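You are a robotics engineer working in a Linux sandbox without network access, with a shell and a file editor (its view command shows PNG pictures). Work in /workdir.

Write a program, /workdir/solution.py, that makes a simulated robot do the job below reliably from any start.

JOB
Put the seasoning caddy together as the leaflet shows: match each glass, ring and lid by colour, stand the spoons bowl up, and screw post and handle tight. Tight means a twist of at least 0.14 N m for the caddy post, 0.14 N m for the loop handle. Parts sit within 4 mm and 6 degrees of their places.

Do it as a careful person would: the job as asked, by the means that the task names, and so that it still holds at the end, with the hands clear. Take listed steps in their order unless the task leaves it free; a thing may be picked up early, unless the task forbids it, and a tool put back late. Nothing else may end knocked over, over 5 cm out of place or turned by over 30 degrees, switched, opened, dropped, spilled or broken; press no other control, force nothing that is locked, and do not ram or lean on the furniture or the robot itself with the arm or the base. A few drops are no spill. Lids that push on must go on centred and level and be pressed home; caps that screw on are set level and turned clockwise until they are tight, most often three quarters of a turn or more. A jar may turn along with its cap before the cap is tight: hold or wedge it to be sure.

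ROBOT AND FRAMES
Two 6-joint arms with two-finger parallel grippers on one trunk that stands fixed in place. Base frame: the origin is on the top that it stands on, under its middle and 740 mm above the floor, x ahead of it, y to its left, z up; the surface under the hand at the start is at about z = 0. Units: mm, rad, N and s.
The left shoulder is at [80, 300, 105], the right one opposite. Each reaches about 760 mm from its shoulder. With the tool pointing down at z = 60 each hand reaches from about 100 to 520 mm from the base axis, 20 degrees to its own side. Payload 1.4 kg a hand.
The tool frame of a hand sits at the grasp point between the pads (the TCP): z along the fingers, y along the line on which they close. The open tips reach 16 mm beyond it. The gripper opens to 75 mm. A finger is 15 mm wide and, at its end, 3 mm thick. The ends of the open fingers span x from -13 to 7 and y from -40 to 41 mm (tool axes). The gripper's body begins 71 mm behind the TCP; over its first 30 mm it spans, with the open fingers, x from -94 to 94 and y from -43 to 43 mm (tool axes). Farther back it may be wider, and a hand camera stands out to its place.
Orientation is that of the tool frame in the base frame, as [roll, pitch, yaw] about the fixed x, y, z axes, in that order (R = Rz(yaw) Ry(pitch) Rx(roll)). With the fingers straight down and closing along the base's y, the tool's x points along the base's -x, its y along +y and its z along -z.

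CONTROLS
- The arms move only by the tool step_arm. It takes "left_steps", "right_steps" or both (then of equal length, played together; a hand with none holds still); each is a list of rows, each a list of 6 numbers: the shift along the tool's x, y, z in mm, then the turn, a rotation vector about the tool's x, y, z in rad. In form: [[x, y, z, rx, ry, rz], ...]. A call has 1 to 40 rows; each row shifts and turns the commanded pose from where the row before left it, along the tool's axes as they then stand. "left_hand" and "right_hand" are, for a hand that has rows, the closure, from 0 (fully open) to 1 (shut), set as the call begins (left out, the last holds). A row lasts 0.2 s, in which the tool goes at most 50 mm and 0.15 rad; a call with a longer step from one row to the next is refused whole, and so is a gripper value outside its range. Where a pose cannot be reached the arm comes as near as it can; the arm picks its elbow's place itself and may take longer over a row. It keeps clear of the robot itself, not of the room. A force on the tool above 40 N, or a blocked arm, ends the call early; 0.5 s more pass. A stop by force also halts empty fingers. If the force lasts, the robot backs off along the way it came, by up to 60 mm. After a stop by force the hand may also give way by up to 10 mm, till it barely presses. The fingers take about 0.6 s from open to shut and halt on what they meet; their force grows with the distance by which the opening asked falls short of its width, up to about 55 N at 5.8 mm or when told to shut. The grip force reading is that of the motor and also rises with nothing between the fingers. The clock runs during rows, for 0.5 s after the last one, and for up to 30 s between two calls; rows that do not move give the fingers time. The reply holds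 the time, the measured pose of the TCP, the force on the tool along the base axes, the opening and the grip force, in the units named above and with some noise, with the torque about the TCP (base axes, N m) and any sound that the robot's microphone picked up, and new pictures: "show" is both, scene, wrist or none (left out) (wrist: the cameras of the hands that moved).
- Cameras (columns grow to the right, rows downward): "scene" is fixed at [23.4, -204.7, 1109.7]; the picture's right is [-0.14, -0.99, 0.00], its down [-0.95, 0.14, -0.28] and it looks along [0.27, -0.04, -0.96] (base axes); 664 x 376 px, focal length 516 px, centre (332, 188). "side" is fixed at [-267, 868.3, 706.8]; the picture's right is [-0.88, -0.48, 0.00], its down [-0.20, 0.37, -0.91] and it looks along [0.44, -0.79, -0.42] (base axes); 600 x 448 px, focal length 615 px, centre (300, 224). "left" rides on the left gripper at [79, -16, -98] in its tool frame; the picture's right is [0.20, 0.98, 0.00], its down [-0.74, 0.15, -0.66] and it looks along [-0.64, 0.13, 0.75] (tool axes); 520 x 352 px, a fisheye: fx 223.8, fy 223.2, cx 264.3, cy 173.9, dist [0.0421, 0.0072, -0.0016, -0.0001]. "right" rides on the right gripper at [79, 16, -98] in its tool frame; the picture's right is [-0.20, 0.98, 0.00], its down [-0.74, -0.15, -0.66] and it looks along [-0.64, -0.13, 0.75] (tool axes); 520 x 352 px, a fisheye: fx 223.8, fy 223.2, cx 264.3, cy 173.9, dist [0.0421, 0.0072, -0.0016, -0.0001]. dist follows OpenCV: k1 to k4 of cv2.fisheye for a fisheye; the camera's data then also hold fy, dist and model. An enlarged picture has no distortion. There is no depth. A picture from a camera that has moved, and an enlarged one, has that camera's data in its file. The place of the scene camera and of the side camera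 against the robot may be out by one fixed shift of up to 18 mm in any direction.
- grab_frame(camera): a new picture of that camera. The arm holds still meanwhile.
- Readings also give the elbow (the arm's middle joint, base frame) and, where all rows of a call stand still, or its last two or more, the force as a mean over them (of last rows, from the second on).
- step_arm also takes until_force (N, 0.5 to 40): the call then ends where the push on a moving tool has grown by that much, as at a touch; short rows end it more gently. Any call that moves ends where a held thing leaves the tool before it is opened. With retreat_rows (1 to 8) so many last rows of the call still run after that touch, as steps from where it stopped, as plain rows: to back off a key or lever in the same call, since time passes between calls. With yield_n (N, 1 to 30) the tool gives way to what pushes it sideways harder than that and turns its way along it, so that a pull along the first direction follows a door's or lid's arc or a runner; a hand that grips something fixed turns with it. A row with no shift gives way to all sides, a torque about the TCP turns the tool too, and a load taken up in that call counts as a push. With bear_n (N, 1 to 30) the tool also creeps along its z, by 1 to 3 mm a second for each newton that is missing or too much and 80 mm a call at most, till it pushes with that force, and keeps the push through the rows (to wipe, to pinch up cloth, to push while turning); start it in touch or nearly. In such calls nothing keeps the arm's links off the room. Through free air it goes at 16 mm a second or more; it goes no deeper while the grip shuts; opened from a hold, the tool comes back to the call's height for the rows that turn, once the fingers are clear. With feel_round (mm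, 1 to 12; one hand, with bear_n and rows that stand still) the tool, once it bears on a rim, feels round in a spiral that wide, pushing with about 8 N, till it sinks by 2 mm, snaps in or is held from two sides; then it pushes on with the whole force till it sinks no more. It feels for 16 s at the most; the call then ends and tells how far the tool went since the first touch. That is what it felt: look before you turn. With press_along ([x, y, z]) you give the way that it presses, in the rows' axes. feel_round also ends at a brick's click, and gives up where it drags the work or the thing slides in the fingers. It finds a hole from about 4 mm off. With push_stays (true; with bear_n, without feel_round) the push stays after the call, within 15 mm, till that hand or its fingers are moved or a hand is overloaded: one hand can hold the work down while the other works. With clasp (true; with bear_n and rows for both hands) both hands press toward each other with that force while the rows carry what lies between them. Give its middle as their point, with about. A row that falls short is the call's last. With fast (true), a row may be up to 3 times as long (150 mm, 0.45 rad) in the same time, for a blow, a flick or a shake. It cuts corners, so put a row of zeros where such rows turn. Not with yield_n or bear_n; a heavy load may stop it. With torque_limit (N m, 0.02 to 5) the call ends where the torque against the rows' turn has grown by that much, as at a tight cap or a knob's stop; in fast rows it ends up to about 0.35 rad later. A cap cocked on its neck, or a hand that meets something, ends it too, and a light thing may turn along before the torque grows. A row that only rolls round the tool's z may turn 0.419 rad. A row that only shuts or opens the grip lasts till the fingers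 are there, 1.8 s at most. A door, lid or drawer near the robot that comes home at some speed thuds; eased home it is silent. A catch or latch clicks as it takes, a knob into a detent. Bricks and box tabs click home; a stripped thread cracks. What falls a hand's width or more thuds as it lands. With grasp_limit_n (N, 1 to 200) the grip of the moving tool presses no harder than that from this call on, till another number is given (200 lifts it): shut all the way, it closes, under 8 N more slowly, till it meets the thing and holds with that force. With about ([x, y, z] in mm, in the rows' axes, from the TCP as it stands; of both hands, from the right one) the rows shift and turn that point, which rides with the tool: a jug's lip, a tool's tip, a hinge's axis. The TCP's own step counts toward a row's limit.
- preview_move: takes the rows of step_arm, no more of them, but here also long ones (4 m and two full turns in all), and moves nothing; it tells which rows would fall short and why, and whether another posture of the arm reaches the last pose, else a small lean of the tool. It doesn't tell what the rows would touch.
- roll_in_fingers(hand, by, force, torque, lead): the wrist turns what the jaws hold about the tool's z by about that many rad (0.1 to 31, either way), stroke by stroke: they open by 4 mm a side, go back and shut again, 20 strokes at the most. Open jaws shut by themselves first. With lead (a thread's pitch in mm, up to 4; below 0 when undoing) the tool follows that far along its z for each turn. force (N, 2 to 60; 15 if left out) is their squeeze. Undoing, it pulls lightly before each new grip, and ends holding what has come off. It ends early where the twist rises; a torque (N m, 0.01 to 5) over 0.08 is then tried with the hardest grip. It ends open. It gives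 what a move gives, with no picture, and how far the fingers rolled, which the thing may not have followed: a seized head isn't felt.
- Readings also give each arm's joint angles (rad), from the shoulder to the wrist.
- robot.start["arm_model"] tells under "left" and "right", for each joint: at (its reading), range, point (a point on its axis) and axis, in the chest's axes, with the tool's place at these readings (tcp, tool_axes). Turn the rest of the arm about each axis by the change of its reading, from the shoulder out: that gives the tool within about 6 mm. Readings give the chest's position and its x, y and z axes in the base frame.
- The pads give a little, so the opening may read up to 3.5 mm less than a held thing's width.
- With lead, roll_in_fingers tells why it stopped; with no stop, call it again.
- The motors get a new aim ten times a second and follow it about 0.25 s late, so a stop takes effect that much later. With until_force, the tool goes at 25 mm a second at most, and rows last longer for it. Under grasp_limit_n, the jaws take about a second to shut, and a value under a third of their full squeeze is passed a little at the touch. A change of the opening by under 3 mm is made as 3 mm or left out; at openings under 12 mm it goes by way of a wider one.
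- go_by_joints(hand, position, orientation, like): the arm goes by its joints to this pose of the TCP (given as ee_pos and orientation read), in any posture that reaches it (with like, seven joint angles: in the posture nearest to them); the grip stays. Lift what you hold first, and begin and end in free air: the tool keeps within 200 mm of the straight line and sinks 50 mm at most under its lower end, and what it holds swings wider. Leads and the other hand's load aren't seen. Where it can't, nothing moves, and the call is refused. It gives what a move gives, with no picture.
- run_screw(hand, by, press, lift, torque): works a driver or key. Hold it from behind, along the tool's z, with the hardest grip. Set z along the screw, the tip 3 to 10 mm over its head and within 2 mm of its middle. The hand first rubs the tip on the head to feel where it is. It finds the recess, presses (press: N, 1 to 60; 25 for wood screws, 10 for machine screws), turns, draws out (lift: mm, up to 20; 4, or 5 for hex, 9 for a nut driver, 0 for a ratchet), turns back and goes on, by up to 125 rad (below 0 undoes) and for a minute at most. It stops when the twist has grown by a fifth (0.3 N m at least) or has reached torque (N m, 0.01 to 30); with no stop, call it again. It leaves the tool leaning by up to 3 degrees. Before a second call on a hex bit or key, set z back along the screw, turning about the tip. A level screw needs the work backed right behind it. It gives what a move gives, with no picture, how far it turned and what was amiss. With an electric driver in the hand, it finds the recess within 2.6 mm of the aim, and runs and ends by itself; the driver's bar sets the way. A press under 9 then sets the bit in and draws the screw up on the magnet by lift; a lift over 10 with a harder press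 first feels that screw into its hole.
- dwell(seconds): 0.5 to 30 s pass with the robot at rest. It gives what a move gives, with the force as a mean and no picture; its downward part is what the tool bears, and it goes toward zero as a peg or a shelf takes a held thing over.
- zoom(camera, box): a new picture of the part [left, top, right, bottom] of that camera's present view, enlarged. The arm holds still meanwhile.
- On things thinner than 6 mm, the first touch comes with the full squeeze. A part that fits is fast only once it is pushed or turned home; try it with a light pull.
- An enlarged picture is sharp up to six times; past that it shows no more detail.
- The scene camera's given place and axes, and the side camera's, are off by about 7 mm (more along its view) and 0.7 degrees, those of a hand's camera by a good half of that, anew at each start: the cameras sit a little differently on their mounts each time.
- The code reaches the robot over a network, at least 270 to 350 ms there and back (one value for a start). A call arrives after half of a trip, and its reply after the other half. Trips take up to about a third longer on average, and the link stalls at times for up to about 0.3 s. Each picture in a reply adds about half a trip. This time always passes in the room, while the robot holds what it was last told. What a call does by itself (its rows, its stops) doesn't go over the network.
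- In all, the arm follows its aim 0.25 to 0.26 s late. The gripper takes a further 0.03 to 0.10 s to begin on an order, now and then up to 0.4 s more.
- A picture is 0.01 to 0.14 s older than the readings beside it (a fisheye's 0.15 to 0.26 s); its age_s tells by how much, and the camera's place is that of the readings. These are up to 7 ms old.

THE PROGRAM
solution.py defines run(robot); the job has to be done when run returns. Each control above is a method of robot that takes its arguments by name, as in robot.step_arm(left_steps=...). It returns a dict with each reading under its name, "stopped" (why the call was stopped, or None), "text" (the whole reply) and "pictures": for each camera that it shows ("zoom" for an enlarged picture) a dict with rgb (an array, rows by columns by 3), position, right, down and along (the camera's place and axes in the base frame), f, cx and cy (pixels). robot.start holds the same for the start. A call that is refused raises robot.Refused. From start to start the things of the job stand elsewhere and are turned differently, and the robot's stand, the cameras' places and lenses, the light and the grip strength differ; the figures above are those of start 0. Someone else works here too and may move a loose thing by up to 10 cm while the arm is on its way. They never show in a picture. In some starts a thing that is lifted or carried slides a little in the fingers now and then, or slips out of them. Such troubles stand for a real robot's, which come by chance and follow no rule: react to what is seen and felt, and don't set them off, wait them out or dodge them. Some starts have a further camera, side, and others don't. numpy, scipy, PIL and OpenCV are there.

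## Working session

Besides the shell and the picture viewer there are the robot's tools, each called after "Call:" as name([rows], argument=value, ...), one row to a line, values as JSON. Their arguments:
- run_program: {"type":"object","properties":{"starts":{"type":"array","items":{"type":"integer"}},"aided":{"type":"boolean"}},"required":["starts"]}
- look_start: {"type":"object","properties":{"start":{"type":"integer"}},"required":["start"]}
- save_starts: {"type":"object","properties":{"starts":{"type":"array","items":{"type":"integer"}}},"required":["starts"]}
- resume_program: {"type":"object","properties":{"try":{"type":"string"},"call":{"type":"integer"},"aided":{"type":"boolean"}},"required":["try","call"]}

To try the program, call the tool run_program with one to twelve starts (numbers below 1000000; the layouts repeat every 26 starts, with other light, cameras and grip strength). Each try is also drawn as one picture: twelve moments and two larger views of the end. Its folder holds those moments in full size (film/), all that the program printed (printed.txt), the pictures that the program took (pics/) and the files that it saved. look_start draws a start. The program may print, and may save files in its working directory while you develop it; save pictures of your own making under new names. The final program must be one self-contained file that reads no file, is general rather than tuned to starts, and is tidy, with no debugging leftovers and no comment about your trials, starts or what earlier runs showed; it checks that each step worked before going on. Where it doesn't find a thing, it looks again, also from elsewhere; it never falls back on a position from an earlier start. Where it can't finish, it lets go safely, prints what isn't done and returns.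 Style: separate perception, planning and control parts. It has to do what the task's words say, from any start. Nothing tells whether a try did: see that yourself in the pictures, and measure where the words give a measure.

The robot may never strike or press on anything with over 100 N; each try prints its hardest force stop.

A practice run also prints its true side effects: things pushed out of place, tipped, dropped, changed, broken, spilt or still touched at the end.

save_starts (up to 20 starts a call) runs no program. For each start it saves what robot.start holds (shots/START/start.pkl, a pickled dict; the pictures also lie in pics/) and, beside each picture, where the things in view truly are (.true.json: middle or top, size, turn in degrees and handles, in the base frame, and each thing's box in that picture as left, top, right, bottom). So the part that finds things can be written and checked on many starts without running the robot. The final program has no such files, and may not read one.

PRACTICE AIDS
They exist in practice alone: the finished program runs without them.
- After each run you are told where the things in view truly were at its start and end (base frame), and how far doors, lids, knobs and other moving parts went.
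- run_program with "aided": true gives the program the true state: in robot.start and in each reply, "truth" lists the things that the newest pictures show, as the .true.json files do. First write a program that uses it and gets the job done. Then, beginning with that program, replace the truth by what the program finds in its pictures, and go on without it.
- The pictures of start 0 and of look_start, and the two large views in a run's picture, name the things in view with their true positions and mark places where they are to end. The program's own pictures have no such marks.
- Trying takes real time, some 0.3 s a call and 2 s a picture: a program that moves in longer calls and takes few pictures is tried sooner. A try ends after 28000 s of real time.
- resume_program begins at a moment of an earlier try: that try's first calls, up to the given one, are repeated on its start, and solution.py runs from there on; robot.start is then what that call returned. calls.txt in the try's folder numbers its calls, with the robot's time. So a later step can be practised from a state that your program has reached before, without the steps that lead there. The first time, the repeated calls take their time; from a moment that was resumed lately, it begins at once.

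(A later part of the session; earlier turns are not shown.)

```bash
cd /workdir; cat src/40_world*
```

```text
# ======================================================================================
# Perception: the joint estimate of things, arms and cameras
# ======================================================================================

def spread(across, up=None, slant=0.0, yaw=None):
    """Covariance of a pose from its scatter sideways, along z, in slant and about z."""
    up, yaw = across if up is None else up, slant if yaw is None else yaw
    return np.diag(np.square([across, across, up, slant, slant, yaw]) + 1e-10)


def resting(thing, pose, across, up, slant, yaw):
    """Covariance of a pose on the table from its scatter in the table's own directions."""
    carry = adjoint(inverse(pose) @ shift(*apply(pose, thing.shape.centre)))
    return carry @ spread(across, up, slant, yaw * bool(thing.yaw_range or is_lying(pose))) @ carry.T


def read_pose(reply, hand):
    pose = shift(*reply[f"{hand}_ee_pos"])
    pose[:3, :3] = Rotation.from_euler("xyz", reply[f"{hand}_orientation"]).as_matrix()
    return pose


def picture_pose(picture):
    pose = shift(*picture["position"])
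    axes = np.array([picture["right"], picture["down"], picture["along"]], float).T
    pose[:3, :3] = Rotation.from_matrix(axes).as_matrix()
    return pose


class Body:
    """Anything with an uncertain pose relative to a parent (None: the base frame)."""

    def __init__(self, name, shape=None, parent=None, local=np.eye(4)):
        self.name, self.shape, self.parent, self.local = name, shape, parent, local
        self.slot = None

    @property
    def pose(self):
        return self.local if self.parent is None else self.parent.pose @ self.local

    def sensitivity(self, size):
        """How the pose, in its own axes, depends on the errors of the whole estimate."""
        matrix = np.zeros((6, size))
        if self.parent is not None:
            matrix = adjoint(inverse(self.local)) @ self.parent.sensitivity(size)
        if self.slot is not None:
            matrix[:, self.slot] += np.eye(6)
        return matrix

    def correct(self, error):
        self.local = self.local @ twist(error)


class Tool:
    """A hand's true pose: its reading, corrected for joint offsets and for sag under weight."""

    OFFSET_SPREAD = np.array([1.5, 1.8, 2.0, 1.8, 1.5, 1.5]) * DEG
    SAG_SPREAD = np.array([0.01, 0.2, 0.35, 0.7, 0.6, 0.6]) * DEG

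    def __init__(self, hand, reading):
        self.kinematics, self.reading = KINEMATICS[hand], reading
        self.errors, self.payload, self.slot = np.zeros(12), 0.0, None
        self.joints_at_last_look = self.kinematics.joints(reading)

    def _deviation(self, joints):
        return self.errors[:6] + self.errors[6:] * self.kinematics.weight_torques(joints, self.payload)

    @property
    def pose(self):
        joints = self.kinematics.joints(self.reading)
        return self.kinematics.tool(joints + self._deviation(joints))

    def reading_for(self, pose):
        """What the arm reads when the tool truly is at this pose."""
        joints = self.kinematics.joints(pose)
        return self.kinematics.tool(joints - self._deviation(joints - self._deviation(joints)))

    def sensitivity(self, size):
        joints = self.kinematics.joints(self.reading)
        points, directions, tool = self.kinematics.axes(joints + self._deviation(joints))
        jacobian = np.c_[np.cross(directions, tool[:3, 3] - points) @ tool[:3, :3],
                         directions @ tool[:3, :3]].T
        matrix = np.zeros((6, size))
        matrix[:, self.slot] = np.c_[
            jacobian, jacobian * self.kinematics.weight_torques(joints, self.payload)]
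        return matrix

    def correct(self, error):
        self.errors = self.errors + error


class Estimate:
    """Extended Kalman filter over the errors of all tools, cameras and things."""

    def __init__(self):
        self.members, self.covariance = [], np.zeros((0, 0))

    def add(self, member, covariance):
        size = len(self.covariance)
        member.slot = slice(size, size + len(covariance))
        self.covariance = np.pad(self.covariance, (0, len(covariance)))
        self.covariance[member.slot, member.slot] = covariance
        self.members.append(member)
        return member

    def loosen(self, member, covariance):
        self.covariance[member.slot, member.slot] += covariance

    def put(self, body, parent, local, covariance):
        """Forgets what was known of a body's pose and starts anew."""
        body.parent, body.local = parent, local
        self.covariance[body.slot, :] = self.covariance[:, body.slot] = 0
        self.loosen(body, covariance)

    def hand_over(self, body, parent):
        """Lets a body ride on another parent from now on, where it is."""
        local, matrix = self.relative(body, parent)
        change = np.eye(len(self.covariance))
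        change[body.slot] = matrix
        self.covariance = change @ self.covariance @ change.T
        body.parent, body.local = parent, local

    def relative(self, body, other):
        """A body's pose in the axes of another, and how it depends on the errors."""
        size = len(self.covariance)
        if other is None:
            return body.pose, body.sensitivity(size)
        pose = inverse(other.pose) @ body.pose
        return pose, body.sensitivity(size) - adjoint(inverse(pose)) @ other.sensitivity(size)

    def expect(self, body, other):
        """A body's pose as a camera should see it, and its covariance, which allows for the
        flaws of the models."""
        pose, matrix = self.relative(body, other)
        sight, distance = np.r_[inverse(pose)[:3, 3], 0, 0, 0], norm(pose[:3, 3])
        flaws = 0.003**2 * np.outer(sight, sight) + spread(0.0007 * distance,
                                                           slant=0.001 * DEG * distance)
        return pose, matrix @ self.covariance @ matrix.T + flaws

    def _weigh(self, body, other, fit, covariance):
        """Best step from the expected pose, its covariance, and how likely the fit was."""
        offset = step_between(self.relative(body, other)[0], fit.pose)
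        pull = fit.pull + fit.information @ offset
        after = np.linalg.inv(np.linalg.inv(covariance) + fit.information)
        volume = np.linalg.slogdet(np.eye(6) + covariance @ fit.information)[1]
        return after @ pull, after, 0.5 * (pull @ after @ pull - volume)

    def likelihood(self, body, other, fit, extra):
        """Log-likelihood of a fit if the relative pose were less certain by extra."""
        return self._weigh(body, other, fit, self.expect(body, other)[1] + extra)[2]

    def take_in(self, body, other, fit):
        expected, covariance = self.expect(body, other)
        step, after, _ = self._weigh(body, other, fit, covariance)
        gain = self.covariance @ self.relative(body, other)[1].T @ np.linalg.inv(covariance)
        errors = gain @ step
        for member in self.members:
            member.correct(errors[member.slot])
        self.covariance = self.covariance - gain @ (covariance - after) @ gain.T
        self.covariance = (self.covariance + self.covariance.T) / 2


ON_TABLE = spread(1.0, 0.0, 0.0, 1.5 * DEG)
IN_HOLE = spread(0.3, 0.3, 0.6 * DEG, 2 * DEG)


class Thing(Body):
    """A thing of the job. yaw_range spans the turns about z in which it is sought (0: it is
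    round), quality is the least share of its edges that counts as seeing it, and lying is its
    slant when it has fallen over.

    found tells that it has a place, sure that nothing speaks against that place, dropped that it
    may have fallen, and play how it can shift on its parent when it is disturbed. ruled_out are
    places where a close look did not show it."""

    def __init__(self, name, shape, yaw_range=0.0, mass=0.0, quality=0.45, lying=None):
        super().__init__(name, shape)
        self.yaw_range, self.mass, self.quality, self.lying = yaw_range, mass, quality, lying
        self.found, self.sure, self.dropped, self.play, self.ruled_out = False, False, False, ON_TABLE, []

    @property
    def held(self):
        return isinstance(self.parent, Tool)

    @property
    def middle(self):
        return apply(self.pose, self.shape.centre)

    def chain(self):
        """This thing and all things that it rests on."""
        return [self] + (self.parent.chain() if isinstance(self.parent, Thing) else [])

    def slanted(self, slant):
        """Its pose on the table at this slant, with its middle over the origin."""
        pose = turn("x", slant) @ shift(*-self.shape.centre)
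        return shift(z=-apply(pose, self.shape.points)[:, 2].min()) @ pose

    def both_ways(self, pose):
        """A pose and, if the thing lies in it, the same with its ends swapped."""
        middle = shift(*apply(pose, self.shape.centre))
        return [pose, middle @ turn("z", math.pi) @ inverse(middle) @ pose][:1 + is_lying(pose)]

    def rest_poses(self):
        """The ways in which it may be found on the table, each in all its turns."""
        yaws = np.arange(-self.yaw_range / 2, self.yaw_range / 2 + 1e-3, 10 * DEG)
        yield turn("z", yaw_of(self.pose) + yaws)
        if self.lying and self.dropped:
            yield turn("z", np.arange(36) * 10 * DEG) @ self.slanted(self.lying)

    def landing(self, pose, supports):
        """A pose brought to the height of what is beneath, and the covariance that is left
        where this is uneven."""
        points = apply(pose, self.shape.points)
        heights = ground_heights(supports, points)
        lowest = points[:, 2].min() if is_lying(pose) else pose[2, 3]
        pose = shift(z=heights.mean() - lowest) @ pose if supports else pose
        uneven = min(heights.std(), 12.0) + 0.7 * is_lying(pose)
        return pose, resting(self, pose, 0.3 * uneven, uneven, 1.2 * uneven / self.shape.radius, 0.0)


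class World:
    """Looks with the cameras and keeps the estimate of where everything is."""

    WORK_AREA, STRAY = ((30, 640), (-760, 580)), 220
    DISTURBANCES = ((0.0, 0.0), (1.5, -4.0), (6.0, -8.0))

    def __init__(self, robot):
        self.robot, self.estimate = robot, Estimate()
        self.tools, self.cameras, self.mounts, self.lenses, self.tones = {}, {}, {}, {}, {}
        self.openings = {hand: robot.start[f"{hand}_opening"] for hand in HANDS}
        for name in (*HANDS, "scene"):
            picture = robot.start["pictures"][name]
            self.lenses[name], self.tones[name] = Lens.of(picture), table_tone(picture["rgb"])
            if name == "scene":
                camera = Body(name, None, None, picture_pose(picture))
                self.cameras[name] = self.estimate.add(camera, spread(14, 18, 0.7 * DEG))
                continue
            tool = self.tools[name] = self.estimate.add(
                Tool(name, read_pose(robot.start, name)),
                np.diag(np.r_[Tool.OFFSET_SPREAD, Tool.SAG_SPREAD]**2))
            self.mounts[name] = inverse(tool.reading) @ picture_pose(picture)
            self.cameras[name] = self.estimate.add(Body(name, None, tool, self.mounts[name]),
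                                                   spread(3.5, slant=0.35 * DEG))
        self.things, self.clutter = [], 0.0
        self.enlargement = int(np.clip(round(
            self.cameras["scene"].pose[2, 3] / self.lenses["scene"].focal[0] / 1.1), 2, 4))
        self.foot = self._new("foot", FOOT)
        self.frame = self._new("ring frame", FRAME, 2 * math.pi, 0.1)
        self.rack = self._new("spoon rack", RACK, math.pi)
        self.stand = self._new("stand", STAND, math.pi)
        self.leaflet = self._new("leaflet", LEAFLET, 120 * DEG, quality=0.3)
        self.lids = {name: self._new(f"{name} lid", lid_shape(colour), 0, 0.02, 0.42, 138 * DEG)
                     for name, colour in COLOURS.items()}
        self.glasses = {name: self._new(f"{name} glass", glass_shape(colour), 0, 0.2, 0.35, 88 * DEG)
                        for name, colour in COLOURS.items()}
        self.post = self._new("post", POST, 0, 0.1, 0.4, 90 * DEG)
        self.handle = self._new("loop handle", HANDLE, math.pi, 0.06, 0.4, 97 * DEG)
        self.spoons = [self._new(f"spoon {k + 1}", SPOON, math.pi, 0.01, 0.35, 90 * DEG)
                       for k in range(4)]
        self.small_parts = [self.post, self.handle, *self.spoons]

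    def _new(self, *details, **more):
        self.things.append(self.estimate.add(Thing(*details, **more), spread(0)))
        return self.things[-1]

    def put(self, thing, parent, local, covariance, play):
        self.estimate.put(thing, parent, local, covariance)
        thing.play, thing.found, thing.sure = play, True, True

    # ---- pictures ---------------------------------------------------------------------

    def _view(self, name, picture):
        if name in HANDS:
            tool = self.tools[name]
            tool.reading = picture_pose(picture) @ inverse(self.mounts[name])
            joints = tool.kinematics.joints(tool.reading)
            travel = np.minimum(np.abs(joints - tool.joints_at_last_look), 1.0)
            tool.joints_at_last_look = joints
            drift = (0.025 * DEG)**2 + (0.15 * DEG)**2 * travel
            self.estimate.loosen(tool, np.diag(np.r_[drift, np.zeros(6)]))
        return View(picture["rgb"], Lens.of(picture), table_tone(picture["rgb"], self.tones[name]),
                    self.cameras[name].pose[2, :3])

    def wide_view(self, hand):
        return self._view(hand, self.robot.grab_frame(camera=hand)["pictures"][hand])

    def close_view(self, hand, bodies):
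        """An enlarged picture that takes in the bodies wherever they may well be."""
        lens, pixels = self.lenses[hand], []
        for body in bodies:
            pose, covariance = self.estimate.expect(body, self.cameras[hand])
            slack = 10 + 2.5 * math.sqrt(np.trace(covariance[:3, :3]))
            points = apply(pose, body.shape.points)
            pixels += [lens.project(points + slack * np.array(way)) for way in
                       ((1, 0, 0), (-1, 0, 0), (0, 1, 0), (0, -1, 0))]
        pixels = np.clip(np.vstack(pixels), 0, lens.size)
        middle = (pixels.min(axis=0) + pixels.max(axis=0)) / 2
        half = np.clip(np.ptp(pixels, axis=0).max() / 2, 85, 150)
        middle = np.clip(middle, half, lens.size - half)
        area = [int(value) for value in (*(middle - half), *(middle + half))]
        return self._view(hand, self.robot.zoom(camera=hand, box=area)["pictures"]["zoom"])

    def scene_view(self):
        """The scene camera's picture, made sharper over the work area by enlarged tiles."""
        picture = self.robot.grab_frame(camera="scene")["pictures"]["scene"]
        lens, camera, factor = Lens.of(picture), self.cameras["scene"].pose, self.enlargement
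        mosaic = cv2.resize(picture["rgb"], None, fx=factor, fy=factor, interpolation=cv2.INTER_CUBIC)
        sharp = Lens(lens.focal * factor, lens.centre * factor, lens.size * factor)
        pixels = lens.project(apply(inverse(camera), grid(*self.WORK_AREA, 30.0)))
        pixels, tile = pixels[lens.shows(pixels)], lens.size // factor
        origin = pixels.min(axis=0).astype(int) if len(pixels) else 0
        for cell in np.unique((pixels - origin) // tile, axis=0):
            corner = np.minimum(origin + cell * tile, lens.size - tile)
            zoom = self.robot.zoom(camera="scene", box=[int(v) for v in (*corner, *(corner + tile))])
            paste_tile(mosaic, sharp, zoom["pictures"]["zoom"])
        return View(mosaic, sharp, table_tone(picture["rgb"]), camera[2, :3])

    def _scene(self, name, things):
        """The things and what the camera sees of the robot, as (shape, pose in camera axes) pairs."""
        to_camera = inverse(self.cameras[name].pose)
        others = [(thing.shape, to_camera @ thing.pose) for thing in things if thing.found]
        if name in HANDS:
            tool = inverse(self.cameras[name].local)
            return others + [(fingers_shape(self.openings[name]), tool), (PALM, tool)]
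        return others + [(link, to_camera) for hand in HANDS for link in arm_shapes(hand, self.tools[hand].pose)]

    # ---- measuring --------------------------------------------------------------------

    def calibrate_camera(self, hand):
        """Finds how the hand's camera sits on its mount from the outline of the fingers."""
        camera = self.cameras[hand]
        fingers = Body("fingers", fingers_shape(self.openings[hand]), self.tools[hand])
        view = self.close_view(hand, [fingers])
        pose, covariance = self.estimate.expect(fingers, camera)
        fit = fit_shape(view, fingers.shape, pose, covariance, [(PALM, pose)])
        if fit.quality > 0.3:
            self.estimate.take_in(fingers, camera, fit)
        return fit.quality > 0.3

    def _disturbance(self, name, view, thing):
        """What may have shifted since it was last seen, each with its play, and the covariance
        that a disturbance of that size adds to the view of a thing."""
        matrix = self.estimate.relative(thing, self.cameras[name])[1]
        loose = [(member, member.play) for member in thing.chain()]
        if name in HANDS and thing.chain()[-1].parent is not self.tools[name]:
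            loose.append((self.tools[name], np.diag([(0.06 * DEG)**2] * 6 + [0] * 6)))
        loose = [(member, play) for member, play in loose if member not in view.settled]
        return loose, sum(matrix[:, m.slot] @ play @ matrix[:, m.slot].T for m, play in loose)

    def measure(self, name, view, thing):
        """Fits a thing near where it is expected; tells whether it is there, or None if that
        place is out of sight."""
        camera = self.cameras[name]
        others = self._scene(name, [other for other in self.things if other is not thing])
        pose, covariance = self.estimate.expect(thing, camera)
        loose, extra = self._disturbance(name, view, thing)
        fit = fit_shape(view, thing.shape, pose, covariance + 0.8**2 * extra, others)
        if fit.information is None:
            return None
        if loose and fit.quality < thing.quality + 0.25:
            wider = fit_shape(view, thing.shape, pose, covariance + 5**2 * extra, others)
            fit = wider if wider.quality > fit.quality + 0.05 else fit
        if fit.quality < thing.quality:
            return False
        size = max(self.DISTURBANCES, key=lambda case: case[1] + self.estimate.likelihood(
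            thing, camera, fit, case[0]**2 * extra))[0]
        for member, play in loose:
            self.estimate.loosen(member, size**2 * play)
            view.settled.add(member)
        self.estimate.take_in(thing, camera, fit)
        thing.sure = True
        return True

    def look(self, hand, *things):
        """Takes one picture and tells for each thing whether it is where it was expected."""
        view = self.close_view(hand, things)
        return [self.measure(hand, view, thing) for thing in things]

    def _best_match(self, name, view, thing, area):
        """The best fit of a thing within an area, its rough pose and the covariance of its resting
        there; None unless edges, colours and surroundings all speak for it."""
        camera = self.cameras[name].pose
        known = [other for other in self.things if other.sure and thing not in other.chain()]
        others = self._scene(name, known)
        supports = [(other.shape, other.pose) for other in known
                    if thing.dropped and not other.held and other is not self.leaflet]
        fresh = view.without(others, self.clutter if name == "scene" and thing in self.small_parts else 0.0)
        places = (place for rests in thing.rest_poses() for place in itertools.islice(
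            colour_candidates(fresh, camera, thing.shape, rests, area, supports), 4))
        best, best_score = None, 0.0
        for place in (way for place in places for way in thing.both_ways(place)):
            place, unrest = thing.landing(place, supports)
            pose, middle = inverse(camera) @ place, apply(place, thing.shape.centre)
            if name in HANDS:
                pixels = view.lens.project(apply(pose, thing.shape.points))
                unfit = norm(pose[:3, 3]) > 550 or not view.lens.shows(pixels).all()
            else:
                unfit = any(norm(middle - old) < 20 for old in thing.ruled_out)
            if unfit:
                continue
            sight = np.r_[inverse(pose)[:3, 3] * 0.008, 0, 0, 0]
            covariance = unrest + np.outer(sight, sight) + resting(
                thing, place, max(5, thing.shape.radius / 10), 1, 0.5 * DEG, 7 * DEG)
            fit = fit_shape(view, thing.shape, pose, covariance, others)
            if is_lying(place) and fit.quality > 0.25:
                again = fit_shape(view, thing.shape, fit.pose, covariance, others)
                fit = again if again.quality > fit.quality + 0.1 else fit
            colour = colour_agreement(fresh, thing.shape, fit.pose, others)
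            around = background_agreement(view, thing.shape, fit.pose, others)
            overlap = min(shape.distance(apply(inverse(other) @ fit.pose, thing.shape.points)).min()
                          for shape, other in others)
            score = fit.quality + min(colour, 0.5) + 0.5 * around
            if (min(fit.quality, around) > thing.quality and colour > 0.2 and score > best_score
                    and (overlap > -6 or supports)):
                best, best_score = (fit, place, unrest), score
            if best_score > 1.6 and not thing.dropped:
                break
        return best

    def search(self, name, view, thing):
        """Seeks a thing: round its last place, if it has one, and then anywhere."""
        near = thing.pose[:2, 3:] + [-self.STRAY, self.STRAY]
        match = (thing.found and self._best_match(name, view, thing, near)
                 or self._best_match(name, view, thing, self.WORK_AREA))
        if match:
            fit, place, unrest = match
            play = resting(thing, place, 1.0, 0.3, 0.5 * DEG, 1.5 * DEG) if is_lying(place) else ON_TABLE
            self.put(thing, None, place, unrest + resting(thing, place, 60, 0.15, 0.1 * DEG, 0.5), play)
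            self.estimate.take_in(thing, self.cameras[name], fit)
            self.estimate.loosen(thing, 0.5 * unrest + 4 * play * thing.dropped)
            if thing is self.frame.parent:
                self.estimate.loosen(self.frame, spread(0, yaw=12 * DEG))
        return bool(match)

    def identify(self, hand, thing):
        """Looks for a thing on its holder or, if it is loose, seeks it afresh with this hand's camera."""
        if thing.parent is not None:
            return bool(self.look(hand, *thing.chain()[::-1])[-1])
        view = self.close_view(hand, [thing])
        return (self.search(hand, view, thing) or self.measure(hand, view, thing)
                or self.search(hand, self.wide_view(hand), thing))

    def rule_out(self, thing):
        """A thing is not where it was thought to be."""
        thing.ruled_out.append(thing.middle)
        self.estimate.hand_over(thing, None)
        thing.sure, thing.dropped = False, True

    def table_span(self):
        """The range of y over which the table is known to go, from what stands on it."""
        reach = np.concatenate([apply(thing.pose, thing.shape.extent)[:, 1]
                                for thing in (self.rack, self.stand, self.leaflet)])
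        return reach.min(), reach.max()

    def missing(self):
        return [thing for thing in self.things if not thing.sure and not thing.held]

    def seek(self, name, view):
        """Searches a picture for all that is missing, unless it may yet be on its holder.
        The small parts come on their holders."""
        for thing in self.missing():
            if thing.parent is None and (thing.found or thing not in self.small_parts):
                self.search(name, view, thing)
        if self.stand.found and not self.post.found:
            far = math.copysign(STAND_PLACE, self.stand.pose[0, 0])
            for thing, place in ((self.post, -far), (self.handle, far)):
                self.put(thing, self.stand, shift(place, 0, STAND_TOP) @ turn("z", math.pi / 2),
                         spread(2.5, 0.4, 0.3 * DEG, 3 * DEG if thing.yaw_range else 0), ON_TABLE)
        if self.rack.found and not self.spoons[0].found:
            for spoon, place in zip(self.spoons, RACK_HOLES):
                self.put(spoon, self.rack, shift(place, 0, RACK_FLOOR) @ turn("z", math.pi / 2),
                         spread(1.5, 0.4, 3 * DEG, 6 * DEG), IN_HOLE)

    def survey(self, name="scene"):
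        """Checks all that stands on the table in a camera's view, and seeks what is missing."""
        first = not any(thing.found for thing in self.things)
        view = self.scene_view() if name == "scene" else self.wide_view(name)
        for thing in self.things:
            if thing.sure and thing.parent is None and self.measure(name, view, thing) is False:
                thing.sure = name in HANDS
        self.seek(name, view)
        if first:
            rest = view.without(self._scene(name, self.things)).maps[MIRROR]
            self.clutter = cv2.dilate(cv2.erode(rest, np.ones((9, 9))), np.ones((19, 19)))

    # ---- gripping and letting go ------------------------------------------------------

    def gripped(self, hand, thing, grip):
        """The fingers have shut on a thing: it is now midway between them and, in a square grip,
        along their pads."""
        tool = self.tools[hand]
        local = inverse(tool.pose) @ thing.pose
        pinch = apply(local, grip.point)
        if grip.square:
            axis = unit(local[:3, 2] * [1, 0, 1])
            axes = np.c_[np.cross([0, 1, 0], axis), [0, 1, 0], axis]
            yaw = yaw_of(axes.T @ local[:3, :3])
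            yaw -= wrap(yaw, math.pi / 2) * (grip.along is not None)
            local[:3, :3] = axes @ turn("z", yaw)[:3, :3]
        local[:3, 3] += pinch * [1, 0, 1] - apply(local, grip.point)
        carry, loose = adjoint(inverse(local) @ shift(*pinch * [1, 0, 1])), 1 if grip.square else 4
        known, play = (carry @ np.diag(np.square(scatter)) @ carry.T + spread(0, yaw=yaw * bool(thing.yaw_range))
                       for scatter, yaw in (([0.8, 0.3, 0.8, 0.5 * loose * DEG, 1.5 * DEG, 0], 1.5 * DEG),
                                            ([0.8, 0.1, 1.2, 0.3 * loose * DEG, 1.5 * DEG, 0], 0.5 * DEG)))
        self.put(thing, tool, local, known, play)
        tool.payload, thing.ruled_out = thing.mass, []

    def jolted(self, thing, grip):
        """A held thing has met something and may have swivelled between the pads."""
        carry = adjoint(inverse(thing.local) @ shift(*apply(thing.local, grip.point)))
        self.estimate.loosen(thing, carry @ np.diag(np.square([0.2, 0, 0.8, 0, 6 * DEG, 0])) @ carry.T)

    def let_go(self, hand, thing, seat):
        """The fingers have opened: the thing is expected to have settled into its seat."""
        self.estimate.hand_over(thing, seat.base)
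        if seat.base is None:
            thing.play, thing.dropped = spread(1.0, slant=1.5 * DEG), True
            self.estimate.loosen(thing, thing.play)
            if seat.rights_part:
                self.put(thing, None, seat.outcome, spread(8.0, 0.3), ON_TABLE)
        else:
            proud = np.clip(thing.local[2, 3] - seat.place[2], 0, THREAD_START) * seat.threaded
            self.put(thing, seat.base, shift(*seat.place) @ shift(z=proud) @ turn("z", yaw_of(thing.local)),
                     2 * seat.play, seat.play)
        self.tools[hand].payload = 0.0

    @staticmethod
    def secured(thing):
        """A thing has been seen in its seat: it may still turn there, but hardly shift."""
        thing.play = np.diag(np.diag(thing.play) * [0.1, 0.1, 0.1, 0.1, 0.1, 1.0])

    def lose(self, hand, thing, seat):
        """A thing has slipped out of the fingers: into its seat, if it was over it, or onto the table."""
        x, y = thing.pose[:2, 3]
        over_seat = seat is not None and norm(seat.position[:2] - [x, y]) < 10
        local = (shift(*seat.place) @ turn("z", yaw_of(thing.pose) - yaw_of(seat.base.pose)) if over_seat
                 else shift(x, y) @ turn("z", yaw_of(thing.pose)))
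        self.put(thing, seat.base if over_seat else None, local,
                 spread(2.0, 3.0, 3 * DEG, 10 * DEG * bool(thing.yaw_range)),
                 seat.play if over_seat else ON_TABLE)
        self.tools[hand].payload, thing.sure, thing.dropped = 0.0, False, True

    def screwed(self, thing, angle):
        """A thing on a thread has been turned clockwise by this angle."""
        thing.local = thing.local @ shift(z=-THREAD_PITCH * angle / (2 * math.pi)) @ turn("z", -angle)
        self.estimate.loosen(thing, spread(0.1, 0.3, 0.1 * DEG, 4 * DEG * bool(thing.yaw_range)))
        self.estimate.loosen(self.foot, spread(0.5, 0))
        self.estimate.loosen(self.frame, spread(0, yaw=0.5 * DEG))
```

```bash
cd /workdir; cat src/50_plan*
```

```text
# ======================================================================================
# Planning: clearance, grasps and routes
# ======================================================================================

JOINT_MARGIN, TIPS_UPRIGHT, OVERTURNED = 2.5 * DEG, 68 * DEG, 120 * DEG


def column(*steps):
    """A stack of cylinders, each given by its radius and the height of its top."""
    bottoms = [0] + [top for _, top in steps]
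    corners = [corner for (radius, top), bottom in zip(steps, bottoms)
               for corner in ((radius, bottom), (radius, top))]
    return Lathe([(*corner, HAND) for corner in [(0, 0), *corners, (0, bottoms[-1])]])


# The room that the robot keeps free round its trunk and round the base of each arm.
ROBOT_PARTS = [(Shape(column((58, 60), (35, 600))), np.eye(4))] + [
    (Shape(column((69, 118), (42, 220)), box(64, 224, 63, HAND)), shift(3) @ shift(*arm.base[:2]))
    for arm in KINEMATICS.values()]


def hand_spheres(opening):
    """Centres (tool axes) and radii of spheres that fill the fingers, palm, wrist and camera."""
    spheres, table = [], np.array(FINGER[::-1], float)
    for z in (14.5, 10, 5, -1, -8, -16, -25, -34, -43, -52):
        near, far, thick, thin = (np.interp(z, table[:, 0], values) for values in table.T[1:])
        for share in np.linspace(0, 1, 2 + int((near - far) / 11)):
            radius = (thick + share * (thin - thick)) / 2
            x = near - radius + share * (far - near + 2 * radius)
            spheres += [(x, side * (opening / 2 + radius), z, radius) for side in (-1, 1)]
    spheres += [(x, y, -79, 12) for x in np.linspace(-83, -3, 6) for y in np.linspace(-32, 32, 5)]
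    spheres += [(x, y, -62, 9) for x in np.linspace(-84, -2, 6)
                for y in np.linspace(-1, 1, 4) * max(opening / 2 + 16, 23)]
    spheres += [(-44, 0, z, 36) for z in (-105, -135, -165)] + [(-82, 0, -98, 20)]
    spheres += [(x, 0, -112, 14) for x in (5, 25, 45, 62)] + [(85, y, -105, 21) for y in (-16, 16)]
    spheres = np.array(spheres, float)
    return spheres[:, :3], spheres[:, 3]


def gaps(centres, radii, obstacles, enough=40.0):
    """For each row of spheres, the least gap to the obstacles, up to enough."""
    gap = np.full(centres.shape[:-1], enough)
    radii = np.broadcast_to(radii, gap.shape)
    for shape, pose in obstacles:
        near = norm(centres - apply(pose, shape.centre)) < shape.radius + radii + enough
        if near.any():
            distance = shape.distance(apply(inverse(pose), centres[near])) - radii[near]
            gap[near] = np.minimum(gap[near], distance)
    return gap.min(axis=-1)


def heading_of(tool):
    return np.arctan2(-tool[..., 0, 1], tool[..., 1, 1])


def tilt_of(tool):
    return np.arctan2(-tool[..., 2, 0], -tool[..., 2, 2])


def grip_pose(place, heading, tilt):
    """Tool pose that has the finger ends at a place."""
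    return shift(*place) @ attitude(heading, tilt) @ shift(*-GRIP_POINT)


@dataclass
class Grip:
    """A way to take a part: at which of its points, how wide it is there, and, unless it is
    round, along which direction of its own the hand heads. Only in a square grip does the
    part's axis lie along the pads. lift keeps the fingertips off the table, and barred is a range
    of tilts against the axis at which the fingers would shut on a wider piece of the part."""
    point: tuple
    width: float
    along: tuple = None
    penalty: float = 0.0
    square: bool = True
    lift: float = 0.0
    barred: tuple = (0.0, 0.0)

    @property
    def pick_opening(self):
        return min(75.0, self.width + 22)

    @property
    def release_opening(self):
        return min(75.0, self.width + 9)

    def place(self, pose):
        """Where the finger ends go for a part at this pose."""
        return apply(pose, self.point) + [0, 0, self.lift]

    def overhang(self, part, pose):
        """How far a part at this pose stands up between the fingers."""
        return apply(pose, part.shape.points)[:, 2].max() - self.place(pose)[2]

    def headings(self, pose):
        """The two headings that suit a part at this pose, or None if all do."""
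        if self.along is None:
            return None
        return bearing_of(pose[:3, :3] @ self.along) + np.array([0, math.pi])


@dataclass
class Seat:
    """Where a part belongs: its place on a base (None: the table), how deep it goes in, its play
    there, what to look at to find the place, and how closely the part has to be lined up with it.
    It is pushed home with a force or let go for the last of the way, the drop."""
    base: Thing
    place: tuple
    depth: float
    play: np.ndarray
    landmarks: tuple
    tolerance: float = 0.9
    push: float = 5.0
    drop: float = 0.0
    threaded: bool = False
    attitude: np.ndarray = None

    @property
    def position(self):
        return np.array(self.place, float) if self.base is None else apply(self.base.pose, self.place)

    def pose(self, spin=0.0, height=0.0):
        """The part's pose on the seat, turned and raised; without an attitude it is upright."""
        rest = np.eye(4) if self.attitude is None else self.attitude
        return shift(*self.position + [0, 0, height]) @ turn("z", spin) @ rest

    @property
    def rights_part(self):
        """Whether a part is let go here at a slant from which it tips upright."""
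        return is_lying(self.pose()) and slant_of(self.pose()) < TIPS_UPRIGHT + 1e-3

    @property
    def outcome(self):
        """The pose in which a part comes to rest here."""
        return shift(*self.position) if self.rights_part else self.pose()

    def holds(self, part):
        """Whether the part has been seen to sit here; on a thread it may yet stand proud."""
        offset = part.pose[:3, 3] - self.position
        return (part.sure and part.parent is self.base and norm(offset[:2]) < 3.5
                and -4.0 < offset[2] < 2.5 + THREAD_START * self.threaded
                and slant_of(part.pose) < 5.5 * DEG)

    def spin_cost(self, spin):
        return 8 * wrap(spin)**2 * (self.attitude is not None)

    def lifts(self):
        """Heights over the seat through which the hand has to bring the part straight down."""
        return np.linspace(self.drop, max(self.depth + 10, self.drop + 30), 4)


@dataclass
class Pick:
    """How one hand is to take a part."""
    hand: str
    grip: Grip
    heading: float
    tilt: float
    cost: float = 0.0


@dataclass
class Swing:
    """The range of headings through which a hand can turn a part, clockwise from first to last,
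    and how it can come down on the part and rise from it."""
    tilt: float
    first: float
    last: float
    entry: Pick


@dataclass
class Step:
    """One part to fit: where it goes, how hard it is gripped, and how, standing or lying.
    tried holds the picks so far, and offers counts the tries at the seat since the last pick."""
    part: Thing
    seat: Seat
    squeeze: float
    standing: list
    lying: list = None
    tried: list = field(default_factory=list)
    offers: int = 0
    done: bool = False

    def grips(self, pose):
        return self.lying if self.lying and is_lying(pose) else self.standing


OWN_X, OWN_Y, OWN_Z = np.eye(3)
GLASS_GRIPS = (
    [Grip((0, 0, 58), 54)],
    [Grip((0, 0, height), 53.5, OWN_Z, abs(height - 46) / 8) for height in (46, 58, 34, 22)])
LID_GRIPS = ([Grip((0, 0, 22), 19)], [Grip((0, 0, 8.5), 57, OWN_Z, lift=-3.0)])
POST_GRIPS = (
    [Grip((0, 0, 32), 22), Grip((0, 0, 44), 22, penalty=3.0)],
    [Grip((0, 0, height), 22, OWN_Z, abs(height - 32) / 5) for height in (32, 42, 22, 12)]
    + [Grip((0, 0, 32), POST_TOP, OWN_X, 3.0, square=False)])
HANDLE_GRIPS = (
    [Grip((0, 0, 41), 58, OWN_Y), Grip((0, 0, 41), 9, OWN_X, 1.0)],
    [Grip((0, 0, LOOP_CENTRE), 58, OWN_Z, lift=1.5)]
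    + [Grip(apply(shift(z=LOOP_CENTRE) @ wire, 24.4 * OWN_Z), 9.5, wire[:3, 0], square=False, lift=1.5)
       for wire in turn("y", np.arange(-2, 3) * 45 * DEG)])
SPOON_GRIPS = (
    [Grip((0, 0, 65), 8.7, turn("z", askew * DEG)[:3, 0], (askew / 25)**2)
     for askew in (0, -18, 18, -34, 34)],
    [Grip((0, 0, height), 8.7, OWN_Z, (52 - height) / 8, lift=4.7, barred=(-20 * DEG, 52 * DEG))
     for height in (52, 36, 20)])


def leaflet_steps(world):
    """The steps in the leaflet's order. Of like parts, those go first that have to go farthest
    from the arm beside them, so that the hand need not reach over the others."""
    foot, frame, post = world.foot, world.frame, world.post
    caddy = (frame, foot)

    def nearness(part, place):
        base = KINEMATICS["right" if part.pose[1, 3] < 0 else "left"].base[:2]
        return -norm(foot.pose[:2, 3] + frame.pose[:2, :2] @ place - base)

    def in_turn(parts):
        return sorted(RINGS, key=lambda colour: nearness(parts[colour], RINGS[colour]))

    seat = Seat(foot, (0, 0, FOOT_TOP), STUD_TOP - FOOT_TOP, spread(0.2, 0, 0, 2 * DEG), (foot,),
                attitude=turn("z", yaw_of(frame.pose)))
    yield Step(frame, seat, 45, [Grip((0, 0, 43.5), 27)])

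    seat = Seat(foot, (0, 0, FOOT_TOP + HUB_TOP), 12, spread(0.2, 0.6, 0.3 * DEG, 0), caddy,
                threaded=True)
    yield Step(post, seat, 45, *POST_GRIPS)

    for colour in in_turn(world.glasses):
        seat = Seat(frame, (*RINGS[colour], 0), RING_TOP, spread(0.6, 0), caddy, tolerance=1.2)
        yield Step(world.glasses[colour], seat, 35, *GLASS_GRIPS)

    for colour in in_turn(world.lids):
        glass = world.glasses[colour]
        seat = Seat(glass, (0, 0, GLASS_TOP - PLUG_DEPTH), PLUG_DEPTH, spread(0.3, 0.6, 0.6 * DEG, 0),
                    (*caddy, glass), push=10)
        yield Step(world.lids[colour], seat, 30, *LID_GRIPS)

    seat = Seat(post, (0, 0, POST_SHOULDER), 12, spread(0.2, 0.6, 0.6 * DEG, 3 * DEG), (*caddy, post),
                threaded=True)
    yield Step(world.handle, seat, 45, *HANDLE_GRIPS)

    for spoon, tube in zip(sorted(world.spoons, key=lambda spoon: -norm(spoon.pose[:2, 3])),
                           sorted(TUBES, key=lambda tube: nearness(world.rack, tube))):
        seat = Seat(frame, (*tube, TUBE_FLOOR), TUBE_TOP - TUBE_FLOOR,
                    spread(0.4, 0.4, 1.2 * DEG, 8 * DEG), (*world.lids.values(), *caddy), drop=20)
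        yield Step(spoon, seat, 25, *SPOON_GRIPS)


class Planner:
    """Judges tool poses by reach and clearance in the world as it is estimated."""

    TILT_STEP = 5 * DEG
    TILTS = np.arange(-11, 19) * TILT_STEP
    SPINS = np.arange(-36, 36) * 5 * DEG
    RADII = ((0, 800), (0, 420), (0, 330), (230, 800), (0, 240))

    def __init__(self, world):
        self.world = world

    def obstacles(self, *without):
        """All that stands about, apart from things in a hand."""
        return [(thing.shape, thing.pose) for thing in self.world.things
                if thing.found and thing not in without and thing.chain()[-1].parent is None]

    def joints(self, hand, poses):
        """Joint angles as the arm would read them."""
        return KINEMATICS[hand].joints(poses) - self.world.tools[hand].errors[:6]

    def reach(self, hand, poses):
        return KINEMATICS[hand].margin(self.joints(hand, poses))

    def within_limits(self, hand, poses):
        """The poses, with the wrist swung out and drawn in as far as the limits demand."""
        kinematics = KINEMATICS[hand]
        joints = kinematics.limited(kinematics.tool(self.joints(hand, poses)), 0.8 * JOINT_MARGIN)
        return kinematics.tool(joints + self.world.tools[hand].errors[:6])

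    def clearance(self, hand, poses, opening, obstacles, load=None):
        """Least gap of hand, forearm and load (a thing in the hand) at each of the tool poses.
        The robot keeps clear of itself by its readings, so that gap is reckoned from these too."""
        kinematics = KINEMATICS[hand]
        centres, radii = hand_spheres(opening)
        may_touch_table = 10.0 * (centres[:, 2] > 0)
        if load is not None:
            centres = np.vstack([centres, apply(load.local, load.shape.points[::2])])
        radii = np.r_[radii, np.full(len(centres) - len(radii), 2.0), [42] * 5]

        def spheres(joints):
            links = kinematics.links(joints)
            elbow, wrist, knuckle = (links[k][..., :3, 3] for k in (2, 3, 4))
            arm = [wrist + share * (elbow - wrist) for share in (0, 0.2, 0.4)]
            arm += [(knuckle + wrist) / 2, knuckle + 45 * links[3][..., :3, 0]]
            return np.concatenate([apply(links[-1], centres), np.stack(arm, axis=-2)], axis=-2)

        true, read = spheres(kinematics.joints(poses)), spheres(self.joints(hand, poses))
        table = true[..., 2] - radii + np.pad(may_touch_table, (0, len(radii) - len(may_touch_table)))
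        own = np.minimum(gaps(read, radii, ROBOT_PARTS, 22.0), gaps(true, radii, ROBOT_PARTS, 16.0) + 6)
        return np.min([table.min(axis=-1), gaps(true, radii, obstacles), 2 * own - 2], axis=0)

    def costs(self, hand, poses, opening, lifts, obstacles, own=(), lenient=False):
        """Cost of each tool pose, from which the hand has to rise by the lifts and should be able
        to rise farther. own are the obstacles that the open fingers may pass closely."""
        margin, grace = (0.3 * JOINT_MARGIN, 2.0) if lenient else (JOINT_MARGIN, 0.0)
        raised = shift(z=np.reshape(lifts, (-1,) + (1,) * (poses.ndim - 2))) @ poses
        reach = self.reach(hand, raised).min(axis=0)
        usable, gap = reach > margin, np.full(reach.shape, np.inf)
        for level in raised:
            if usable.any():
                here = self.clearance(hand, level[usable], opening, obstacles) + grace
                gap[usable] = np.minimum(here, gap[usable])
                usable &= gap > 1.0
        if own and usable.any():
            centres, radii = hand_spheres(opening + 30)
            gap[usable] = np.minimum(gap[usable], gaps(apply(poses[usable], centres), radii, own) + 4)
        roll, tilt = self.joints(hand, poses)[..., 5], tilt_of(poses)
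        cramped = np.maximum(margin - self.reach(hand, shift(z=45) @ raised[-1]), 0)
        cost = (30 / np.maximum(gap, 0.1) + 8 * DEG / np.maximum(reach, 1e-3) + 12 * cramped
                + 0.5 * roll**2 + 4 * (tilt - 15 * DEG)**2 + 40 * np.maximum(tilt - 50 * DEG, 0)**2)
        return np.where(usable & (gap > 1.0), cost, np.inf)

    def headings(self, hand, place):
        return KINEMATICS[hand].bearing(place) + np.arange(-11, 12) * 10 * DEG

    def stances(self, hand, place, headings, *details):
        """Cost of each tilt (rows) and heading (columns) for having the finger ends at a place."""
        return self.costs(hand, grip_pose(place, headings[None], self.TILTS[:, None]), *details)

    # ---- picking and placing ----------------------------------------------------------

    def pick(self, step, pose, seat, tried=(), lenient=False):
        """The best way to take a part at this pose so that the same hand can bring it to a seat,
        or None. Ways that were tried before are shunned."""
< truncated lines 338-345 >
...12, 40), 3)
            own = [(part.shape, pose)] if grip.square else []
            taking = self.stances(hand, source, headings, grip.pick_opening, lifts, obstacles, own, lenient)
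            if not np.isfinite(taking).any():
                continue
            placing = self.stances(hand, target, ends, grip.release_opening, seat.lifts(), obstacles)
            for row, index in np.argwhere(np.isfinite(taking)):
                heading, tilt = headings[index], self.TILTS[row]
                leaning = math.cos(heading - bearing_of(pose[:3, 2]))
                later = row + round(leaning * righting / self.TILT_STEP)
                if not 0 <= later < len(self.TILTS) or (
                        grip.barred[0] < tilt + leaning * slant_of(pose) < grip.barred[1]):
                    continue
                spins = ends - heading - yaw_of(goal) + yaw_of(pose)
                cost = taking[row, index] + (placing[later] + seat.spin_cost(spins)).min() + grip.penalty
                cost += sum(5 * math.exp(-(wrap(heading - old.heading)**2 + (tilt - old.tilt)**2) / 0.2)
                            for old in tried if old.hand == hand)
                if cost < (np.inf if best is None else best.cost):
                    best = Pick(hand, grip, heading, tilt, cost)
        return best

    def onward_cost(self, step, spot):
        """Cost of bringing a part on from a spot on the table; an overturned one has to be righted first."""
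        overturned = slant_of(spot.outcome) > OVERTURNED
        goal = replace(spot, attitude=turn("z", yaw_of(spot.outcome)) @ step.part.slanted(TIPS_UPRIGHT))
        pick = self.pick(step, spot.outcome, goal if overturned else step.seat)
        return np.inf if pick is None else pick.cost - 3 * (not overturned)

    def plan(self, step):
        """How to take a part, and where to bring it: to its seat or, if that is too awkward, to a
        spot on the table from which it can go on."""
        part, best, least = step.part, None, np.inf
        for lenient in (False, True):
            for seat in itertools.chain([step.seat], self.table_seats(part)):
                pick = self.pick(step, part.pose, seat, step.tried, lenient)
                cost = np.inf if pick is None else pick.cost
                if seat is not step.seat and cost < least:
                    cost += self.onward_cost(step, seat)
                if cost < least:
                    best, least = (pick, seat), cost
                if least < (15 if is_lying(part.pose) else 60):
                    break
            if best:
                return best
        raise Trouble(f"no hand can bring the {part.name} to its place")

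    def spin(self, hand, load, grip, seat):
        """The best turn about the vertical at which the hand can bring its load to a seat, or None."""
        costs = self.costs(hand, seat.pose(self.SPINS) @ inverse(load.local), grip.release_opening,
                           seat.lifts(), self.obstacles(), lenient=True) + seat.spin_cost(self.SPINS)
        while np.isfinite(costs.min()):
            spin = self.SPINS[costs.argmin()]
            hover = self.hover(hand, load, seat, spin)
            if self._best_path(hand, self.world.tools[hand].pose, hover, load) is not None:
                return spin
            costs[np.abs(wrap(self.SPINS - spin)) < 30 * DEG] = np.inf
        return None

    def table_seats(self, part):
        """Some free spots on the table, the handiest first, each with the ways in which a part
        can be set down there. An overturned part is turned just so far that it tips upright."""
        spots = grid((190, 390), np.clip(self.world.table_span(), -360, 361), 40.0) + [0, 0, 20]
        room = gaps(spots[:, None], part.shape.radius, self.obstacles(part) + ROBOT_PARTS, 70.0)
        out = np.min([norm(spots[:, :2] - arm.base[:2]) for arm in KINEMATICS.values()], axis=0)
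        worth = room - 0.2 * np.abs(out - 270) - 0.05 * norm(spots - part.pose[:3, 3])
        worth[room < 20] = -np.inf
        attitudes = [] if part.shape is SPOON else [None]
        if part.lying and is_lying(part.pose):
            for slant in (TIPS_UPRIGHT, part.lying) if part.lying > OVERTURNED else (part.lying,):
                attitudes += list(turn("z", np.arange(4) * math.pi / 2) @ part.slanted(slant))
        for _ in range(6):
            spot = spots[worth.argmax()] * [1, 1, 0]
            for rest in attitudes if np.isfinite(worth.max()) else ():
                yield Seat(None, tuple(spot), 0.0, ON_TABLE, (), tolerance=5.0, attitude=rest)
            worth[norm(spots[:, :2] - spot[:2]) < 110] = -np.inf

    def swing(self, part, grips, nearby):
        """The best way to turn a seated part; a hand that is nearby is preferred."""
        obstacles, best, best_worth = self.obstacles(part), None, -np.inf
        loose = Grip(grips[0].point, max(grip.width for grip in grips))
        place, is_round = loose.place(part.pose), grips[0].along is None
        for hand in HANDS:
            headings = self.headings(hand, place)
            entries = self.stances(hand, place, headings, loose.pick_opening, (0, 20, 45, 65), obstacles)
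            row, index = np.unravel_index(entries.argmin(), entries.shape)
            entry = Pick(hand, loose, headings[index], self.TILTS[row], entries.min())
            turning = self.stances(hand, place, headings, loose.pick_opening, (-6, 6), obstacles)
            for tilt, usable in zip(self.TILTS, np.isfinite(turning + entry.cost)):
                run = np.flatnonzero(usable)
                for run in np.split(run, np.flatnonzero(np.diff(run) > 1) + 1) if usable[index] else ():
                    sweep = headings[run[-1]] - headings[run[0]]
                    used = min(sweep if is_round else (sweep + 1e-6) // (math.pi / 2) * math.pi / 2, math.pi)
                    worth = used + 0.3 * (sweep - used) - 1.5 * (abs(tilt) + tilt**2) + 0.25 * (hand in nearby)
                    if index in run and used > 40 * DEG and worth > best_worth:
                        middle = (headings[run[-1]] + headings[run[0]]) / 2
                        best, best_worth = Swing(tilt, middle + used / 2, middle - used / 2, entry), worth
        if best is None:
            raise Trouble(f"no hand can turn the {part.name}")
        return best

    # ---- routes -----------------------------------------------------------------------

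    @staticmethod
    def _sweep(hand, start, end, height, radius, veer):
        """Poses that rise from start, swing round the arm's base at a height, keeping within a
        range of radii, and come down to end; and how far along the way each of them is.
        With veer, the path runs that far to the side between its ends."""
        kinematics, corners = KINEMATICS[hand], []
        for pose in (start, end):
            bearing = kinematics.bearing(pose[:3, 3])
            corners.append([bearing, norm(pose[:2, 3] - kinematics.base[:2]), pose[2, 3],
                            bearing + wrap(heading_of(pose) - bearing)])
        (bearing_a, out_a, z_a, heading_a), (bearing_b, out_b, z_b, heading_b) = corners
        high_a, high_b = max(z_a, height), max(z_b, height)
        stops = np.array([(0, out_a, z_a, 0), (0, out_a, min(high_a, z_a + 30), 0),
                          (0, np.clip(out_a, *radius), high_a, veer), (1, np.clip(out_b, *radius), high_b, veer),
                          (1, out_b, min(high_b, z_b + 30), 0), (1, out_b, z_b, 0)])
        swing = abs(bearing_b - bearing_a) * max(out_a, out_b) + 200 * abs(heading_b - heading_a)
        tilting = step_between(start, turn("z", heading_a - heading_b) @ end) * [0, 0, 0, 1, 1, 1]
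        length = np.r_[0, np.cumsum(norm(np.diff(stops, axis=0) * [swing + 200 * norm(tilting), 1, 1, 1]))]
        along = np.unique(np.r_[np.linspace(0, length[-1], 2 + int(length[-1] / 15)), length])
        share, out, z, aside = (np.interp(along, length, values) for values in stops.T)
        bearing = bearing_a + share * (bearing_b - bearing_a) + aside / out
        poses = turn("z", share * (heading_b - heading_a)) @ start @ twist(np.outer(share, tilting))
        poses[:, :3, 3] = np.c_[kinematics.base[0] + out * np.cos(bearing),
                                kinematics.base[1] + out * np.sin(bearing), z]
        return poses, along

    def _best_path(self, hand, start, end, load):
        """The lowest path that keeps well clear and does not tip a filled load, or None."""
        obstacles, opening = self.obstacles(), self.world.openings[hand]
        at_start, at_end = self.clearance(hand, np.array([start, end]), opening, obstacles, load)
        least_reach = min(1 * DEG, self.reach(hand, np.array([start, end])).min() - 0.1 * DEG)
        best, best_lack, lowest = None, 45.0, min(start[2, 3], end[2, 3])
        heights = np.arange(lowest, max(320, lowest + 1), 20)
        for veer, height, radius in itertools.product((0, -70, 70, -140, 140), heights, self.RADII):
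            lack = 0.02 * (height - lowest) + 5.0 * bool(veer) + 0.01 * abs(veer)
            if lack >= best_lack:
                continue
            poses, along = self._sweep(hand, start, end, height, radius, veer)
            poses[1:-1] = self.within_limits(hand, poses[1:-1])
            if load in self.world.glasses.values() and not is_lying(load.pose):
                tipping = math.acos(min((poses @ load.local)[:, 2, 2].min(), 1))
                lack += max(tipping / DEG - 12, 0) if tipping < 28 * DEG else np.inf
            if lack >= best_lack or self.reach(hand, poses).min() < least_reach:
                continue
            gap = self.clearance(hand, poses, opening, obstacles, load)
            wanted, needed = (np.minimum(at_start + slope * along, at_end + slope * (along[-1] - along))
                              .clip(max=most) for slope, most in ((0.3, 26), (0.05, 8)))
            lack += max(0.0, (wanted - 1 - gap).max())
            if lack < best_lack and (gap > needed - 3).all():
                best, best_lack = poses, lack
        return best

    def route(self, hand, start, end, load=None):
        path = self._best_path(hand, start, end, load)
        if path is None:
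            raise Trouble(f"no clear way for the {hand} arm")
        return path

    def clearest(self, hand, poses, opening, load=None):
        """The first of these poses that leaves ample room, or else the roomiest."""
        poses = self.within_limits(hand, poses)
        gap = self.clearance(hand, poses, opening, self.obstacles(), load)
        gap[self.reach(hand, poses) < 1 * DEG] = -np.inf
        return poses[(np.minimum(gap, 22) - 0.3 * np.arange(len(gap))).argmax()]

    def lookout(self, hand, pose, opening, distance):
        """A clear pose drawn back from this one, from which the camera sees the same place."""
        shares = np.array([0.7, 0.5, 0.3, 0.0, 0.0])
        lifts = distance * np.array([0.5, 0.65, 0.8, 1.0, 0.4])
        return self.clearest(hand, shift(z=lifts) @ pose @ shift(z=-distance * shares), opening)

    def hover(self, hand, load, seat, spin):
        """A clear pose for the load a little over its seat, out from the middle of the caddy."""
        outward = (seat.position - self.world.foot.pose[:3, 3]) * [1, 1, 0]
        outward = outward / max(norm(outward), 40.0)
        offsets = [out * outward + [0, 0, seat.depth + up] for up in (24, 40, 60) for out in (0, 9, 18)]
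        poses = shift(*np.transpose(offsets)) @ seat.pose(spin) @ inverse(load.local)
        return self.clearest(hand, poses, self.world.openings[hand], load)

    def rise(self, hand, pose, load):
        """A path straight up until hand and load are in the clear."""
        poses = self.within_limits(hand, shift(z=np.arange(0, 111, 10)) @ pose)
        gap = self.clearance(hand, poses, self.world.openings[hand], self.obstacles(), load)
        least = 3 if load is None else 0
        return poses[:least + 1 + np.minimum(gap[least:], 20).argmax()]

    def aside(self, hand, pose, load):
        """A pose at this height, as far round from the caddy as the table goes."""
        kinematics = KINEMATICS[hand]
        base, out = kinematics.base, norm(pose[:2, 3] - kinematics.base[:2])
        across = np.clip(base[1] - 0.65 * kinematics.sign * out, *self.world.table_span()) - base[1]
        swing = wrap(math.asin(np.clip(across / out, -0.65, 0.65)) - kinematics.bearing(pose[:3, 3]))
        pose = shift(*base) @ turn("z", swing) @ shift(*-base) @ pose
        return self.clearest(hand, shift(z=np.arange(0, 100, 20)) @ pose, self.world.openings[hand], load)

    def overviews(self, hand):
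        """Clear tool poses from which the hand's camera sees the whole caddy, from two sides."""
        place = self.world.foot.pose[:3, 3]
        for side in (-1, 1):
            heading = KINEMATICS[hand].bearing(place) + side * 35 * DEG
            poses = shift(*place) @ turn("z", heading) @ shift(-130, 0, np.arange(190, 280, 20))
            yield self.clearest(hand, poses @ attitude(0.0, 20 * DEG), 75.0)

    def outlook(self, part, eyes, nearby):
        """A hand and a clear tool pose from which its camera has a part in full view, from another
        side than from those eyes; or None. A hand that is nearby is preferred."""
        tilts, options = np.arange(-30, 61, 15)[:, None] * DEG, []
        for hand, distance in itertools.product(HANDS, (110, 150, 200)):
            poses = attitude(self.headings(hand, part.middle)[None, 1::2], tilts)
            poses = (shift(*part.middle) @ poses @ shift(z=-distance)).reshape(-1, 4, 4)
            costs = self.costs(hand, poses, 75.0, (0,), self.obstacles()) + distance / 25 - 4 * (hand in nearby)
            options += [(cost, hand, pose) for cost, pose in zip(costs, poses) if np.isfinite(cost)]
        for _, hand, pose in sorted(options, key=lambda option: option[0]):
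            camera = pose @ self.world.cameras[hand].local
            sight, to_camera = unit(camera[:3, 3] - part.middle), inverse(camera)
            if all(sight @ unit(eye - part.middle) < math.cos(35 * DEG) for eye in eyes):
                scene = [(shape, to_camera @ place) for shape, place in self.obstacles(part)]
                depth = cast_rays(scene, apply(to_camera @ part.pose, part.shape.points))[0]
                if np.mean(depth < 0.98) < 0.25:
                    return hand, pose
        return None

    @staticmethod
    def parking(hand):
        side = -KINEMATICS[hand].sign
        return shift(60, 600 * side, 230) @ attitude(side * math.pi / 2, 25 * DEG)

    def viewpoints(self, hand):
        """Tool poses from which the hand's camera overlooks its part of the table."""
        base, side = KINEMATICS[hand].base, -KINEMATICS[hand].sign
        bearings = side * np.array([35, -45, 0]) * DEG
        places = shift(base[0] + 270 * np.cos(bearings), base[1] + 270 * np.sin(bearings), 220)
        return self.within_limits(hand, places @ attitude(bearings - side * math.pi / 2, -20 * DEG))
```

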